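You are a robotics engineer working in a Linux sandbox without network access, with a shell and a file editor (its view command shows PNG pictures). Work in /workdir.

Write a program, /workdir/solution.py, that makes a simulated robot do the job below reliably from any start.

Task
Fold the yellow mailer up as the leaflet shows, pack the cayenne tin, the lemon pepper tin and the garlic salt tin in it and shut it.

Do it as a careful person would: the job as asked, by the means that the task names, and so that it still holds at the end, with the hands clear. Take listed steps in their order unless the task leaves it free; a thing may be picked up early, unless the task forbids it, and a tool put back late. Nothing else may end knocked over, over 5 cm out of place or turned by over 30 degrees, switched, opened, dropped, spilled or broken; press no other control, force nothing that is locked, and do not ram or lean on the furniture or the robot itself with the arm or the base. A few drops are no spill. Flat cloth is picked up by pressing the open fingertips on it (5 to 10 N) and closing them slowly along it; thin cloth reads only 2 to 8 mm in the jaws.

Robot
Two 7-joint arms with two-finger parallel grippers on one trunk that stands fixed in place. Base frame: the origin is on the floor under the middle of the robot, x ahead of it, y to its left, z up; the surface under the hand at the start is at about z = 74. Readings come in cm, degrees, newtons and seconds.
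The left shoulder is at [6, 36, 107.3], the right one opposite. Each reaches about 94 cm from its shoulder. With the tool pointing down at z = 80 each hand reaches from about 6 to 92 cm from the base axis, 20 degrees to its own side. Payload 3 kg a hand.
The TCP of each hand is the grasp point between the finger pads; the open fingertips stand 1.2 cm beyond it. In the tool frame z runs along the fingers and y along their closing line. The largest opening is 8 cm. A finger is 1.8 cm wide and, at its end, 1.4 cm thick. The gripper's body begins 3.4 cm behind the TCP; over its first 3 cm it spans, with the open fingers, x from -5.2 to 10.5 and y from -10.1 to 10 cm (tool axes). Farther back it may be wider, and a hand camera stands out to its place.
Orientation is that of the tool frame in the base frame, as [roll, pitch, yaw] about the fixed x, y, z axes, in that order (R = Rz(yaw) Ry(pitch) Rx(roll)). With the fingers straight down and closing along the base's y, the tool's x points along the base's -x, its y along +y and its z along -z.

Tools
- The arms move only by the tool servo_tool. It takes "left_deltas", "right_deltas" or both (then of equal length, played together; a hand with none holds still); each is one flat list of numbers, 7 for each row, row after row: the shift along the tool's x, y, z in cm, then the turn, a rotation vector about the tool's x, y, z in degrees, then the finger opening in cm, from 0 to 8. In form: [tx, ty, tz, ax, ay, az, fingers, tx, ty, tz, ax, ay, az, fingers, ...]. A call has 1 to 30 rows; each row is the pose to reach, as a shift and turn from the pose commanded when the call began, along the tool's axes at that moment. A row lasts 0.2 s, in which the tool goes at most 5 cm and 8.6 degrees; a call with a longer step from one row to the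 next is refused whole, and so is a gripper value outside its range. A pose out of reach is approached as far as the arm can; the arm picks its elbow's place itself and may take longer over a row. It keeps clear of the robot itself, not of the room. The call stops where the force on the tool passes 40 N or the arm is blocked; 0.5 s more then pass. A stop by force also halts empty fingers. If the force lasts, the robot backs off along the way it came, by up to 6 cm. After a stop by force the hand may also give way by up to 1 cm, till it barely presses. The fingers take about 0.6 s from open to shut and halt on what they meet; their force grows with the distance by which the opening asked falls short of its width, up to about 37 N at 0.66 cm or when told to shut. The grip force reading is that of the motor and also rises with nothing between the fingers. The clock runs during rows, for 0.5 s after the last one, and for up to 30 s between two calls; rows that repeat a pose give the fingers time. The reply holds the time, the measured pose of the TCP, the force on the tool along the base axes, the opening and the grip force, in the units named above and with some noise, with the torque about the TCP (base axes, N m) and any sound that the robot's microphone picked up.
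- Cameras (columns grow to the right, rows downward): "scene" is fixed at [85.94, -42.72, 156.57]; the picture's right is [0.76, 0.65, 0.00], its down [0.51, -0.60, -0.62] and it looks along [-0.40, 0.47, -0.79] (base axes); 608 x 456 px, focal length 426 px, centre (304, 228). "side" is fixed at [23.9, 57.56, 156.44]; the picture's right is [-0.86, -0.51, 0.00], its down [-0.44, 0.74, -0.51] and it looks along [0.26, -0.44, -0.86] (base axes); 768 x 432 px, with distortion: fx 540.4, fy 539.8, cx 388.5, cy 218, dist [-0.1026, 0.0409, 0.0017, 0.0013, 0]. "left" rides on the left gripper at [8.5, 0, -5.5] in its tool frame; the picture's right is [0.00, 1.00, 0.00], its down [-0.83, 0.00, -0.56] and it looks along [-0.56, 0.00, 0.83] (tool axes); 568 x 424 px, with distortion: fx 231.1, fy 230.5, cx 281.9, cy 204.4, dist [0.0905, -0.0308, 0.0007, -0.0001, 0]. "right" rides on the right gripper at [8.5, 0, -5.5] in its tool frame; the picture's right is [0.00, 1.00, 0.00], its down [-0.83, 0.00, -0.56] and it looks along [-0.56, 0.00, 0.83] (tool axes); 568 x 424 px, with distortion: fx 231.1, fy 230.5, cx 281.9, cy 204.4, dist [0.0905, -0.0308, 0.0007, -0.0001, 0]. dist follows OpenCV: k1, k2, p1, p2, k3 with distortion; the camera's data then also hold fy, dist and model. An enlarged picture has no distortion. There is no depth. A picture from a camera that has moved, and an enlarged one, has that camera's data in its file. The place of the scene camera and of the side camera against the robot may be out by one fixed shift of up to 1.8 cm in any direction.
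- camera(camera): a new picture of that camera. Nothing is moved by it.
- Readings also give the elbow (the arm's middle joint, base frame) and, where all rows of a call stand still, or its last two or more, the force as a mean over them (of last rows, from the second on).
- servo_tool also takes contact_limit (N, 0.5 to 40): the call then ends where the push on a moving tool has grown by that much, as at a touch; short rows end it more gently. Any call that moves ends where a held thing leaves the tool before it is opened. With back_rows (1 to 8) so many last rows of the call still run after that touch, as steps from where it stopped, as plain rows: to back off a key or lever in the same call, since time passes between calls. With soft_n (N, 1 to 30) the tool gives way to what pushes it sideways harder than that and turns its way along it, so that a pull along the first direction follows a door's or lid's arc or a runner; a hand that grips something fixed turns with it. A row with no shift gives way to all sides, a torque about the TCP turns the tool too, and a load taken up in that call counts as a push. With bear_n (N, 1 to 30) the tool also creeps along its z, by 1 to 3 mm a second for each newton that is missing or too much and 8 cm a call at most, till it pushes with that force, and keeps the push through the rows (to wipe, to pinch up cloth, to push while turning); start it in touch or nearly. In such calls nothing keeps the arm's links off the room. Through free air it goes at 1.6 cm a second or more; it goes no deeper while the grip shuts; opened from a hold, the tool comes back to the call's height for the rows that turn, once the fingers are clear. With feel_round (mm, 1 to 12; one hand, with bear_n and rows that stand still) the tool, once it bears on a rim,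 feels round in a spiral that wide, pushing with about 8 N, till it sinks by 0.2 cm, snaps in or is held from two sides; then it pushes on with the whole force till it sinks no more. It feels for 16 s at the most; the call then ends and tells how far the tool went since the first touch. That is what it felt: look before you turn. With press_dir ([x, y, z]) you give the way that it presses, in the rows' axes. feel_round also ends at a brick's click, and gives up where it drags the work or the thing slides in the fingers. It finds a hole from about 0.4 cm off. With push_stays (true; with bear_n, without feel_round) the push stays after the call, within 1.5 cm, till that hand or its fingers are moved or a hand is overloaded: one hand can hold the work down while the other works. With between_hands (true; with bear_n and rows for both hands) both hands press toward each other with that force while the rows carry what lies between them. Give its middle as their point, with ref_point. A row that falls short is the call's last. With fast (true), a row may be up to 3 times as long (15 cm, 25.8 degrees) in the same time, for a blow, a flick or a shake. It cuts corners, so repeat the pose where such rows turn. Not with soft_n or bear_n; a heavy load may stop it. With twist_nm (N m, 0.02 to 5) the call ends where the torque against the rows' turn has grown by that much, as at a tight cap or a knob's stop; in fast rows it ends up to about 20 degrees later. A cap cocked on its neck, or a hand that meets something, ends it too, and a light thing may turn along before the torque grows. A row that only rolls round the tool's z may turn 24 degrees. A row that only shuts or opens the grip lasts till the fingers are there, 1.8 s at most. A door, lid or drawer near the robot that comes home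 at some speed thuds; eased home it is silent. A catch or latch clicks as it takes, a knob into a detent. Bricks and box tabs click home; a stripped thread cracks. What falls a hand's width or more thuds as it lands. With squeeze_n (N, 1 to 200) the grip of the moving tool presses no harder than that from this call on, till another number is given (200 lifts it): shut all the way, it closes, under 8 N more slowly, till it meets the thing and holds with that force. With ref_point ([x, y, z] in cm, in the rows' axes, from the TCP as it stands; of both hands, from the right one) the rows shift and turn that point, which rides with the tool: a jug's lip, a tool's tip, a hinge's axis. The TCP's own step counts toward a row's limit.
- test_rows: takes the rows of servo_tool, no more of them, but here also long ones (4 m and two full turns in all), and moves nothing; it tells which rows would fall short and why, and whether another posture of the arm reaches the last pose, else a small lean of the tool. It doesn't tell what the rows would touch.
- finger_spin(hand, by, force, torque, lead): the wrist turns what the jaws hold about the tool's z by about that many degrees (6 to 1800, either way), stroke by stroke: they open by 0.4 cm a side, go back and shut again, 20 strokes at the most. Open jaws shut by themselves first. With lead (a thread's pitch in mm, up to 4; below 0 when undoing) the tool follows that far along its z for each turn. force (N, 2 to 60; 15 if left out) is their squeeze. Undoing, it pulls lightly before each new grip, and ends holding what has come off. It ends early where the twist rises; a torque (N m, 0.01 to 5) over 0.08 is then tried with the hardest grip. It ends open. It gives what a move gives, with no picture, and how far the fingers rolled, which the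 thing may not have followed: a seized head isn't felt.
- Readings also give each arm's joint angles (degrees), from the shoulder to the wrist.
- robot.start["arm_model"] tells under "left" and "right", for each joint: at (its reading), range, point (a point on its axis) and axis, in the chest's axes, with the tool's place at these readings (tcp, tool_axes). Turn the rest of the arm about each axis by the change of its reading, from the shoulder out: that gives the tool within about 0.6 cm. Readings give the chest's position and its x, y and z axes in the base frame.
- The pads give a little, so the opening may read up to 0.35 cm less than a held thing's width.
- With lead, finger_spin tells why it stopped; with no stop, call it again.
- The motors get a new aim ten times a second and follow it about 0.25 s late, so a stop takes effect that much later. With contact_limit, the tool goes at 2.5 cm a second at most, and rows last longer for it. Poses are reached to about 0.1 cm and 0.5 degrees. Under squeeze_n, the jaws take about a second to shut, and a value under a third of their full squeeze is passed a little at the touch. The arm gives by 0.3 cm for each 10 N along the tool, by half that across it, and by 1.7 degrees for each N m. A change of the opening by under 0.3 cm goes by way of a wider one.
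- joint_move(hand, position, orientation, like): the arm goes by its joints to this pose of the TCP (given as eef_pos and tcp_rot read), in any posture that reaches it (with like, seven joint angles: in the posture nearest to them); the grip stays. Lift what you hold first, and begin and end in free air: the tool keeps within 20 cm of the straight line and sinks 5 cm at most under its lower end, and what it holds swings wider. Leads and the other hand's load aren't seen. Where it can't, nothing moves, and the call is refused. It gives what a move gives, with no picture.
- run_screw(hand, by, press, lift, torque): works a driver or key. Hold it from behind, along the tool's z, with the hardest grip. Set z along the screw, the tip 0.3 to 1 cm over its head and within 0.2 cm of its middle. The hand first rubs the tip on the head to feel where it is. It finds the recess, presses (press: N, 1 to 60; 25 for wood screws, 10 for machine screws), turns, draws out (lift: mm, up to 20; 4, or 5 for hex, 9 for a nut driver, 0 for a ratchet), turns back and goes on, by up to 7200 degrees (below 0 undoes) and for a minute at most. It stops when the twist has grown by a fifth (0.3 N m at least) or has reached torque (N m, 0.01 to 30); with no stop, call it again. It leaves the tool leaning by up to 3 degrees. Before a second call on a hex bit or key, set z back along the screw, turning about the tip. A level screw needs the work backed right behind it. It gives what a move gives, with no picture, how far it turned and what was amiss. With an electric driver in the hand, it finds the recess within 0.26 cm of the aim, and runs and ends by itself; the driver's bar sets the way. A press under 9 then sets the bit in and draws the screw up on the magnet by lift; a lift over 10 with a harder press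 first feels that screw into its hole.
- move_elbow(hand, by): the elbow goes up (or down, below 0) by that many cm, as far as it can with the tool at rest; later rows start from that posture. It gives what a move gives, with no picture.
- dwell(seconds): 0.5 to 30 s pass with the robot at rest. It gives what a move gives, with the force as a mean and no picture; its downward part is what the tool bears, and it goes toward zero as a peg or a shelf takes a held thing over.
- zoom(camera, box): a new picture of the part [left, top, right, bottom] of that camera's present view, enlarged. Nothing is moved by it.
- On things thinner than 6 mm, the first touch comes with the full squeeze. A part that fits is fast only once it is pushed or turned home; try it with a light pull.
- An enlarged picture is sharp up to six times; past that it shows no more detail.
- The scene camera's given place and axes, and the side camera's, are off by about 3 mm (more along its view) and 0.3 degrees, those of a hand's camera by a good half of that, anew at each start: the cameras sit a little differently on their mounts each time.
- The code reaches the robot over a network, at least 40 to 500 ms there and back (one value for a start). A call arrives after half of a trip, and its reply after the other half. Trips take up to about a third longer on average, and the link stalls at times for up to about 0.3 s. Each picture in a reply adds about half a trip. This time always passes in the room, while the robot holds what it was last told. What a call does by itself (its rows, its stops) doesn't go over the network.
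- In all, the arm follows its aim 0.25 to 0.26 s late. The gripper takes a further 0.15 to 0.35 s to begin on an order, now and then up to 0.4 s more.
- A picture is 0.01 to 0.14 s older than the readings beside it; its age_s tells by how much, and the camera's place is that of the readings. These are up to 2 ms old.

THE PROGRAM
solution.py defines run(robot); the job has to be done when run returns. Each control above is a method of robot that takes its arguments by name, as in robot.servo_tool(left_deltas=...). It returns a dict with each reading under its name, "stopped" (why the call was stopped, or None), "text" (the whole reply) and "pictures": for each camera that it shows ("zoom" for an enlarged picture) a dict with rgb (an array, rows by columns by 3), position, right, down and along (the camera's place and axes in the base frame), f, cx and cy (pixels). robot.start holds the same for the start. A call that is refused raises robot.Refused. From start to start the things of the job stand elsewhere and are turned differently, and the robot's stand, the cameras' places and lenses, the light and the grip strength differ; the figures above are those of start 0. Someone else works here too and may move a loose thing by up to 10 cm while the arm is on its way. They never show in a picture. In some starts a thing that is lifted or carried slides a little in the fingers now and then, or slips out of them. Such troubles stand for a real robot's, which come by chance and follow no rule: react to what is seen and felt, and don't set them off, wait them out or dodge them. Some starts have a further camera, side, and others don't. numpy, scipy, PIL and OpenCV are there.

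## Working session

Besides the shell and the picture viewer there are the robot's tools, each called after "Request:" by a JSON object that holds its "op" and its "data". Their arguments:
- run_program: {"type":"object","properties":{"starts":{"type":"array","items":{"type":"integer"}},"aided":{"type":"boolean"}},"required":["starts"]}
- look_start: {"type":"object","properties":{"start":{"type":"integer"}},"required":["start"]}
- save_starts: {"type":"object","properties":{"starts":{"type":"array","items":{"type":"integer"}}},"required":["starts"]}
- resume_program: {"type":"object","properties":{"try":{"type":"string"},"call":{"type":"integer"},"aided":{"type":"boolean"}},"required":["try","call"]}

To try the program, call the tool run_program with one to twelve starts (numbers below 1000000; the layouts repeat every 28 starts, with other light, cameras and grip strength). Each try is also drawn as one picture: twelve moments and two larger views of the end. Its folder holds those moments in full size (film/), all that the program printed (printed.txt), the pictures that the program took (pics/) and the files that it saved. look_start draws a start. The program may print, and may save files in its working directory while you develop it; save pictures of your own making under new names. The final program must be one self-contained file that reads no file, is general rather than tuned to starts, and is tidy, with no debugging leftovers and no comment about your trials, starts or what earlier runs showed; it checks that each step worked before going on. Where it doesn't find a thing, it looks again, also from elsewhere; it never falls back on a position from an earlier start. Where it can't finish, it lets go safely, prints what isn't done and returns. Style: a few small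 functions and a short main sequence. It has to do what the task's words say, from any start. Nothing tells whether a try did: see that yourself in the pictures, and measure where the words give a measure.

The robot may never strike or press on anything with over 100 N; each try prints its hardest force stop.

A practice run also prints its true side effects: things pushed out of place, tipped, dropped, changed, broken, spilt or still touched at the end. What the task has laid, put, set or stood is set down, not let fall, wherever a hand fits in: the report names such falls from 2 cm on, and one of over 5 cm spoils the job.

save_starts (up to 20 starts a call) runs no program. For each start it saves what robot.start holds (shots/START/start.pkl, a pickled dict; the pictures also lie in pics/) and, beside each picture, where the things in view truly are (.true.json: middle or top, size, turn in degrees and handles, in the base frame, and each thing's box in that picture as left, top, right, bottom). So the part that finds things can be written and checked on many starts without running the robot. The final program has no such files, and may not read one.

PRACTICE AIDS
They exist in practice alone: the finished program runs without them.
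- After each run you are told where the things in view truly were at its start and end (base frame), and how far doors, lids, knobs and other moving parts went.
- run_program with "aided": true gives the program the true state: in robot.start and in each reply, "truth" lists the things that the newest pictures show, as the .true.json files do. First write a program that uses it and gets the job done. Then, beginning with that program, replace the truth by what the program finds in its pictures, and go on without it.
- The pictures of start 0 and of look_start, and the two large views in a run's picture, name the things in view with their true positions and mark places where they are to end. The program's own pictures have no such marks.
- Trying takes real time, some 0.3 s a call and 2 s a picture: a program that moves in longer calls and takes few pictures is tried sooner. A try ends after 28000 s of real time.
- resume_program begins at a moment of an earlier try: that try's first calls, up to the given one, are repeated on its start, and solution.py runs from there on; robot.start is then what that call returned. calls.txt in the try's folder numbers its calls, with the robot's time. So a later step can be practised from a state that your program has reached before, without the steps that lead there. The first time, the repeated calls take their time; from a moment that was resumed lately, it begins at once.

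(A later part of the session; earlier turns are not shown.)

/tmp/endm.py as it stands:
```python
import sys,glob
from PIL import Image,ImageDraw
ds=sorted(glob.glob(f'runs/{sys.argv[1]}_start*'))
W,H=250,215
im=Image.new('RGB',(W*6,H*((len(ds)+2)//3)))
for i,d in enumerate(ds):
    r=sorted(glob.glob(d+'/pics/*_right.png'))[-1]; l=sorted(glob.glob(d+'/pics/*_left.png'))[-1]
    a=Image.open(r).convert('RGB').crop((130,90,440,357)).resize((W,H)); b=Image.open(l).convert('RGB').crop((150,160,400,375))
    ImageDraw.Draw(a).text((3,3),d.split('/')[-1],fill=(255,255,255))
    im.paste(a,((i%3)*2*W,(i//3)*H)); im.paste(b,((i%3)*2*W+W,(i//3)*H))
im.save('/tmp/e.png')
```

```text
truly, parts that move: yellow mailer left lid wing turns from 90 (shut) to 0 (open) degrees: 0 at the start, 0 to 171.1 on the way, 92.6 at the end; yellow mailer left back ear turns from 90 (shut) to 0 (open) degrees: 0 at the start, -21.6 to 141.3 on the way, 89.5 at the end; yellow mailer lid turns from 90 (shut) to 0 (open) degrees: -0 at the start, -57.3 to 91.4 on the way, 91.3 at the end; yellow mailer back wall turns from 90 (shut) to 0 (open) degrees: -0 at the start, -0 to 144.2 on the way, 91.3 at the end; yellow mailer left outer wall turns from 90 (shut) to 0 (open) degrees: -0 at the start, -0 to 90.5 on the way, 89.5 at the end; yellow mailer tuck flap turns from 90 (shut) to 0 (open) degrees: -0 at the start, -0.5 to 116.3 on the way, 88.2 at the end; yellow mailer left wall top turns from 90 (shut) to 0 (open) degrees: -0 at the start, -0 to 88.3 on the way, 85.5 at the end; yellow mailer left inner wall turns from 90 (shut) to 0 (open) degrees: -0 at the start, -0 to 110.1 on the way, 93.8 at the end
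The mailer is folded, packed and shut.

start 251: the program ran to its end; ended at 757 s after 387 calls; force stops 0; side effects: none; picture: runs/127_start251/film.png
truly, at the start (base frame, cm): yellow mailer middle [50.4, 28.4, 74.1], turned -40.0 degrees; cayenne tin middle [67.2, -27.3, 75.6], turned 14.0 degrees; yellow mailer inside top [50.6, 28.7, 74.3], turned -40.0 degrees; lemon pepper tin middle [65.5, -19.0, 75.6], turned 9.0 degrees; garlic salt tin middle [63.8, -10.7, 75.6], turned 15.0 degrees; yellow mailer back wall middle [55.6, 34.6, 74.1], turned to -0.0 degrees (shut 90.0, open 0.0); yellow mailer right back ear middle [64.5, 26.9, 74.1], turned to 0.0 degrees (shut 90.0, open 0.0); yellow mailer lid middle [60.8, 40.6, 74.1], turned to -0.0 degrees (shut 90.0, open 0.0); yellow mailer right outer wall middle [60.1, 20.1, 74.1], turned to -0.0 degrees (shut 90.0, open 0.0); yellow mailer right lid wing middle [69.0, 33.6, 74.1], turned to 0.0 degrees (shut 90.0, open 0.0); yellow mailer right wall top middle [62.6, 18.0, 74.1], turned to -0.0 degrees (shut 90.0, open 0.0); yellow mailer front wall middle [45.2, 22.2, 74.1], turned to 0.0 degrees (shut 90.0, open 0.0); yellow mailer left back ear middle [46.6, 42.1, 74.1], turned to 0.0 degrees (shut 90.0, open 0.0); yellow mailer right front ear middle [54.2, 14.7, 74.1], turned to -0.0 degrees (shut 90.0, open 0.0); yellow mailer leaflet middle [83.4, 30.4, 87.3], turned -104.0 degrees; yellow mailer right inner wall middle [65.1, 15.9, 74.1], turned to -0.0 degrees (shut 90.0, open 0.0)
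truly, at the end (base frame, cm): yellow mailer middle [49.8, 21.5, 74.1], turned -90.0 degrees; cayenne tin middle [50.5, 16.1, 75.1], turned 0.0 degrees; yellow mailer inside top [50.2, 21.5, 74.3], turned -90.0 degrees; lemon pepper tin middle [50.4, 26.8, 75.1], turned 0.0 degrees; garlic salt tin middle [50.3, 21.4, 75.1], turned 0.0 degrees; yellow mailer right wall top middle [49.8, 12.0, 80.0], turned to 90.8 degrees (shut 90.0, open 0.0); yellow mailer left wall top middle [49.8, 31.1, 80.1], turned to 84.4 degrees (shut 90.0, open 0.0); yellow mailer right front ear middle [46.6, 12.0, 77.2], turned to 89.5 degrees (shut 90.0, open 0.0); yellow mailer right outer wall middle [49.8, 11.7, 77.1], turned to 89.5 degrees (shut 90.0, open 0.0); yellow mailer right lid wing middle [49.9, 12.8, 77.8], turned to 89.0 degrees (shut 90.0, open 0.0); yellow mailer left front ear middle [46.6, 31.0, 77.2], turned to 89.4 degrees (shut 90.0, open 0.0); yellow mailer right inner wall middle [49.8, 12.4, 77.2], turned to 88.5 degrees (shut 90.0, open 0.0); yellow mailer left outer wall middle [49.8, 31.4, 77.1], turned to 89.5 degrees (shut 90.0, open 0.0); yellow mailer right back ear middle [52.7, 12.0, 76.9], turned to 89.4 degrees (shut 90.0, open 0.0); yellow mailer left inner wall middle [49.8, 30.7, 77.2], turned to 94.9 degrees (shut 90.0, open 0.0); yellow mailer left lid wing middle [49.9, 30.1, 77.8], turned to 93.4 degrees (shut 90.0, open 0.0)
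truly, parts that move: yellow mailer back wall turns from 90 (shut) to 0 (open) degrees: -0 at the start, -0 to 143.7 on the way, 91.3 at the end; yellow mailer right back ear turns from 90 (shut) to 0 (open) degrees: 0 at the start, -20.4 to 143.6 on the way, 89.4 at the end; yellow mailer lid turns from 90 (shut) to 0 (open) degrees: -0 at the start, -56.7 to 90.3 on the way, 90.2 at the end; yellow mailer right outer wall turns from 90 (shut) to 0 (open) degrees: -0 at the start, -0 to 90.5 on the way, 89.5 at the end; yellow mailer right lid wing turns from 90 (shut) to 0 (open) degrees: 0 at the start, 0 to 163.3 on the way, 89 at the end; yellow mailer right wall top turns from 90 (shut) to 0 (open) degrees: -0 at the start, -0 to 92.3 on the way, 90.8 at the end; yellow mailer front wall turns from 90 (shut) to 0 (open) degrees: 0 at the start, 0 to 96.1 on the way, 83.8 at the end; yellow mailer left back ear turns from 90 (shut) to 0 (open) degrees: 0 at the start, -20.4 to 145.2 on the way, 89.5 at the end
The mailer is folded, packed and shut.
```

```bash
cd /workdir && python3 /tmp/endm.py 127 && cmp solution.py final_v7.py && echo same
```

```text
same
```

View /tmp/e.png

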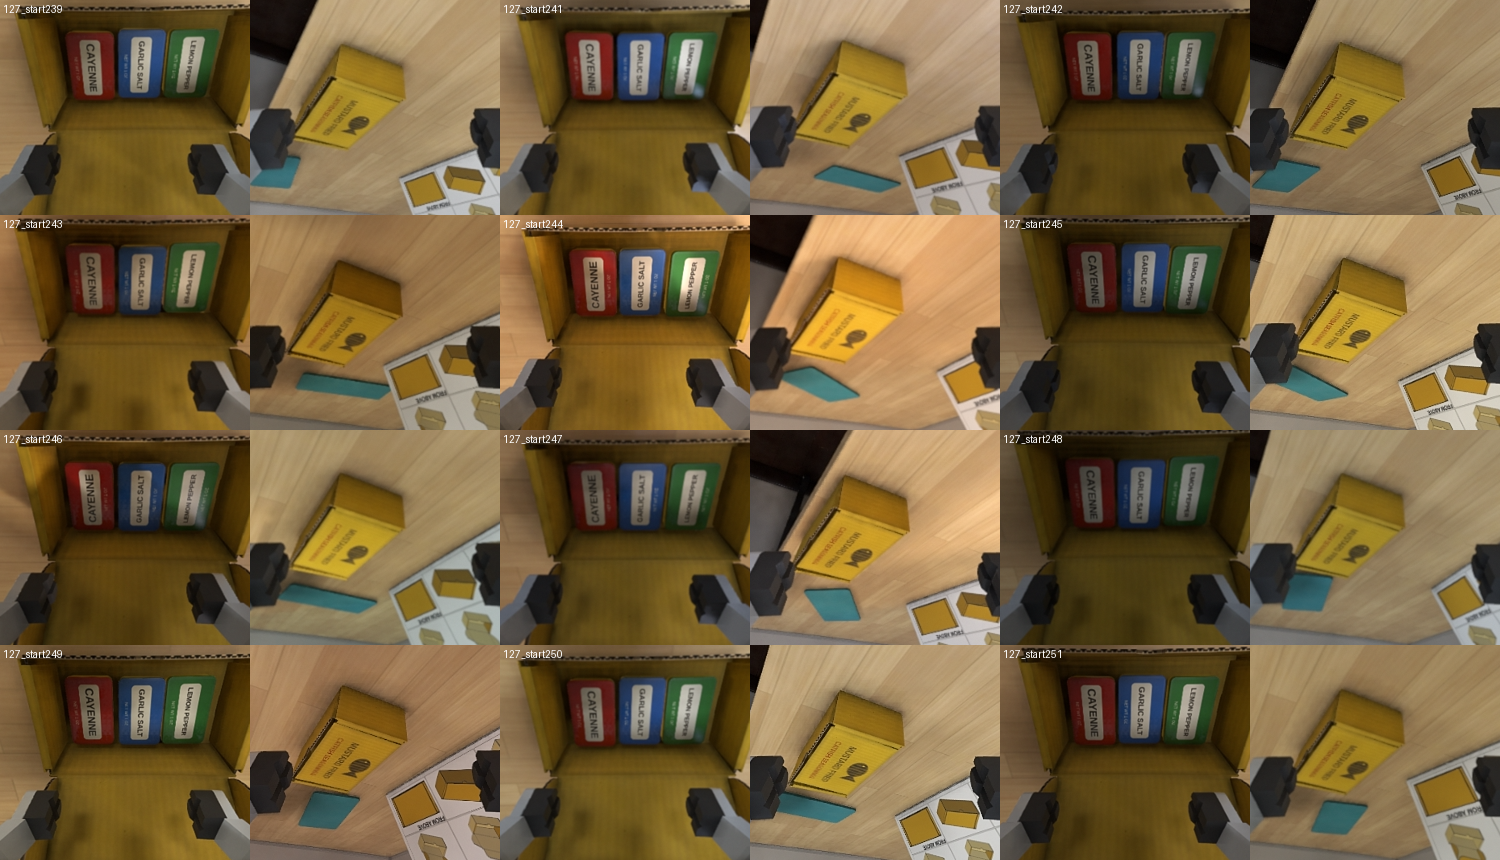

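```bash
cd /workdir && cat /tmp/endm.py && ls -la /tmp/e.png
```

```text
import sys,glob
from PIL import Image,ImageDraw
ds=sorted(glob.glob(f'runs/{sys.argv[1]}_start*'))
W,H=250,215
im=Image.new('RGB',(W*6,H*((len(ds)+2)//3)))
for i,d in enumerate(ds):
    r=sorted(glob.glob(d+'/pics/*_right.png'))[-1]; l=sorted(glob.glob(d+'/pics/*_left.png'))[-1]
    a=Image.open(r).convert('RGB').crop((130,90,440,357)).resize((W,H)); b=Image.open(l).convert('RGB').crop((150,160,400,375))
    ImageDraw.Draw(a).text((3,3),d.split('/')[-1],fill=(255,255,255))
    im.paste(a,((i%3)*2*W,(i//3)*H)); im.paste(b,((i%3)*2*W+W,(i//3)*H))
im.save('/tmp/e.png')
-rw-r--r-- 1 agent agent 1634490 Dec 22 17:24 /tmp/e.png
```

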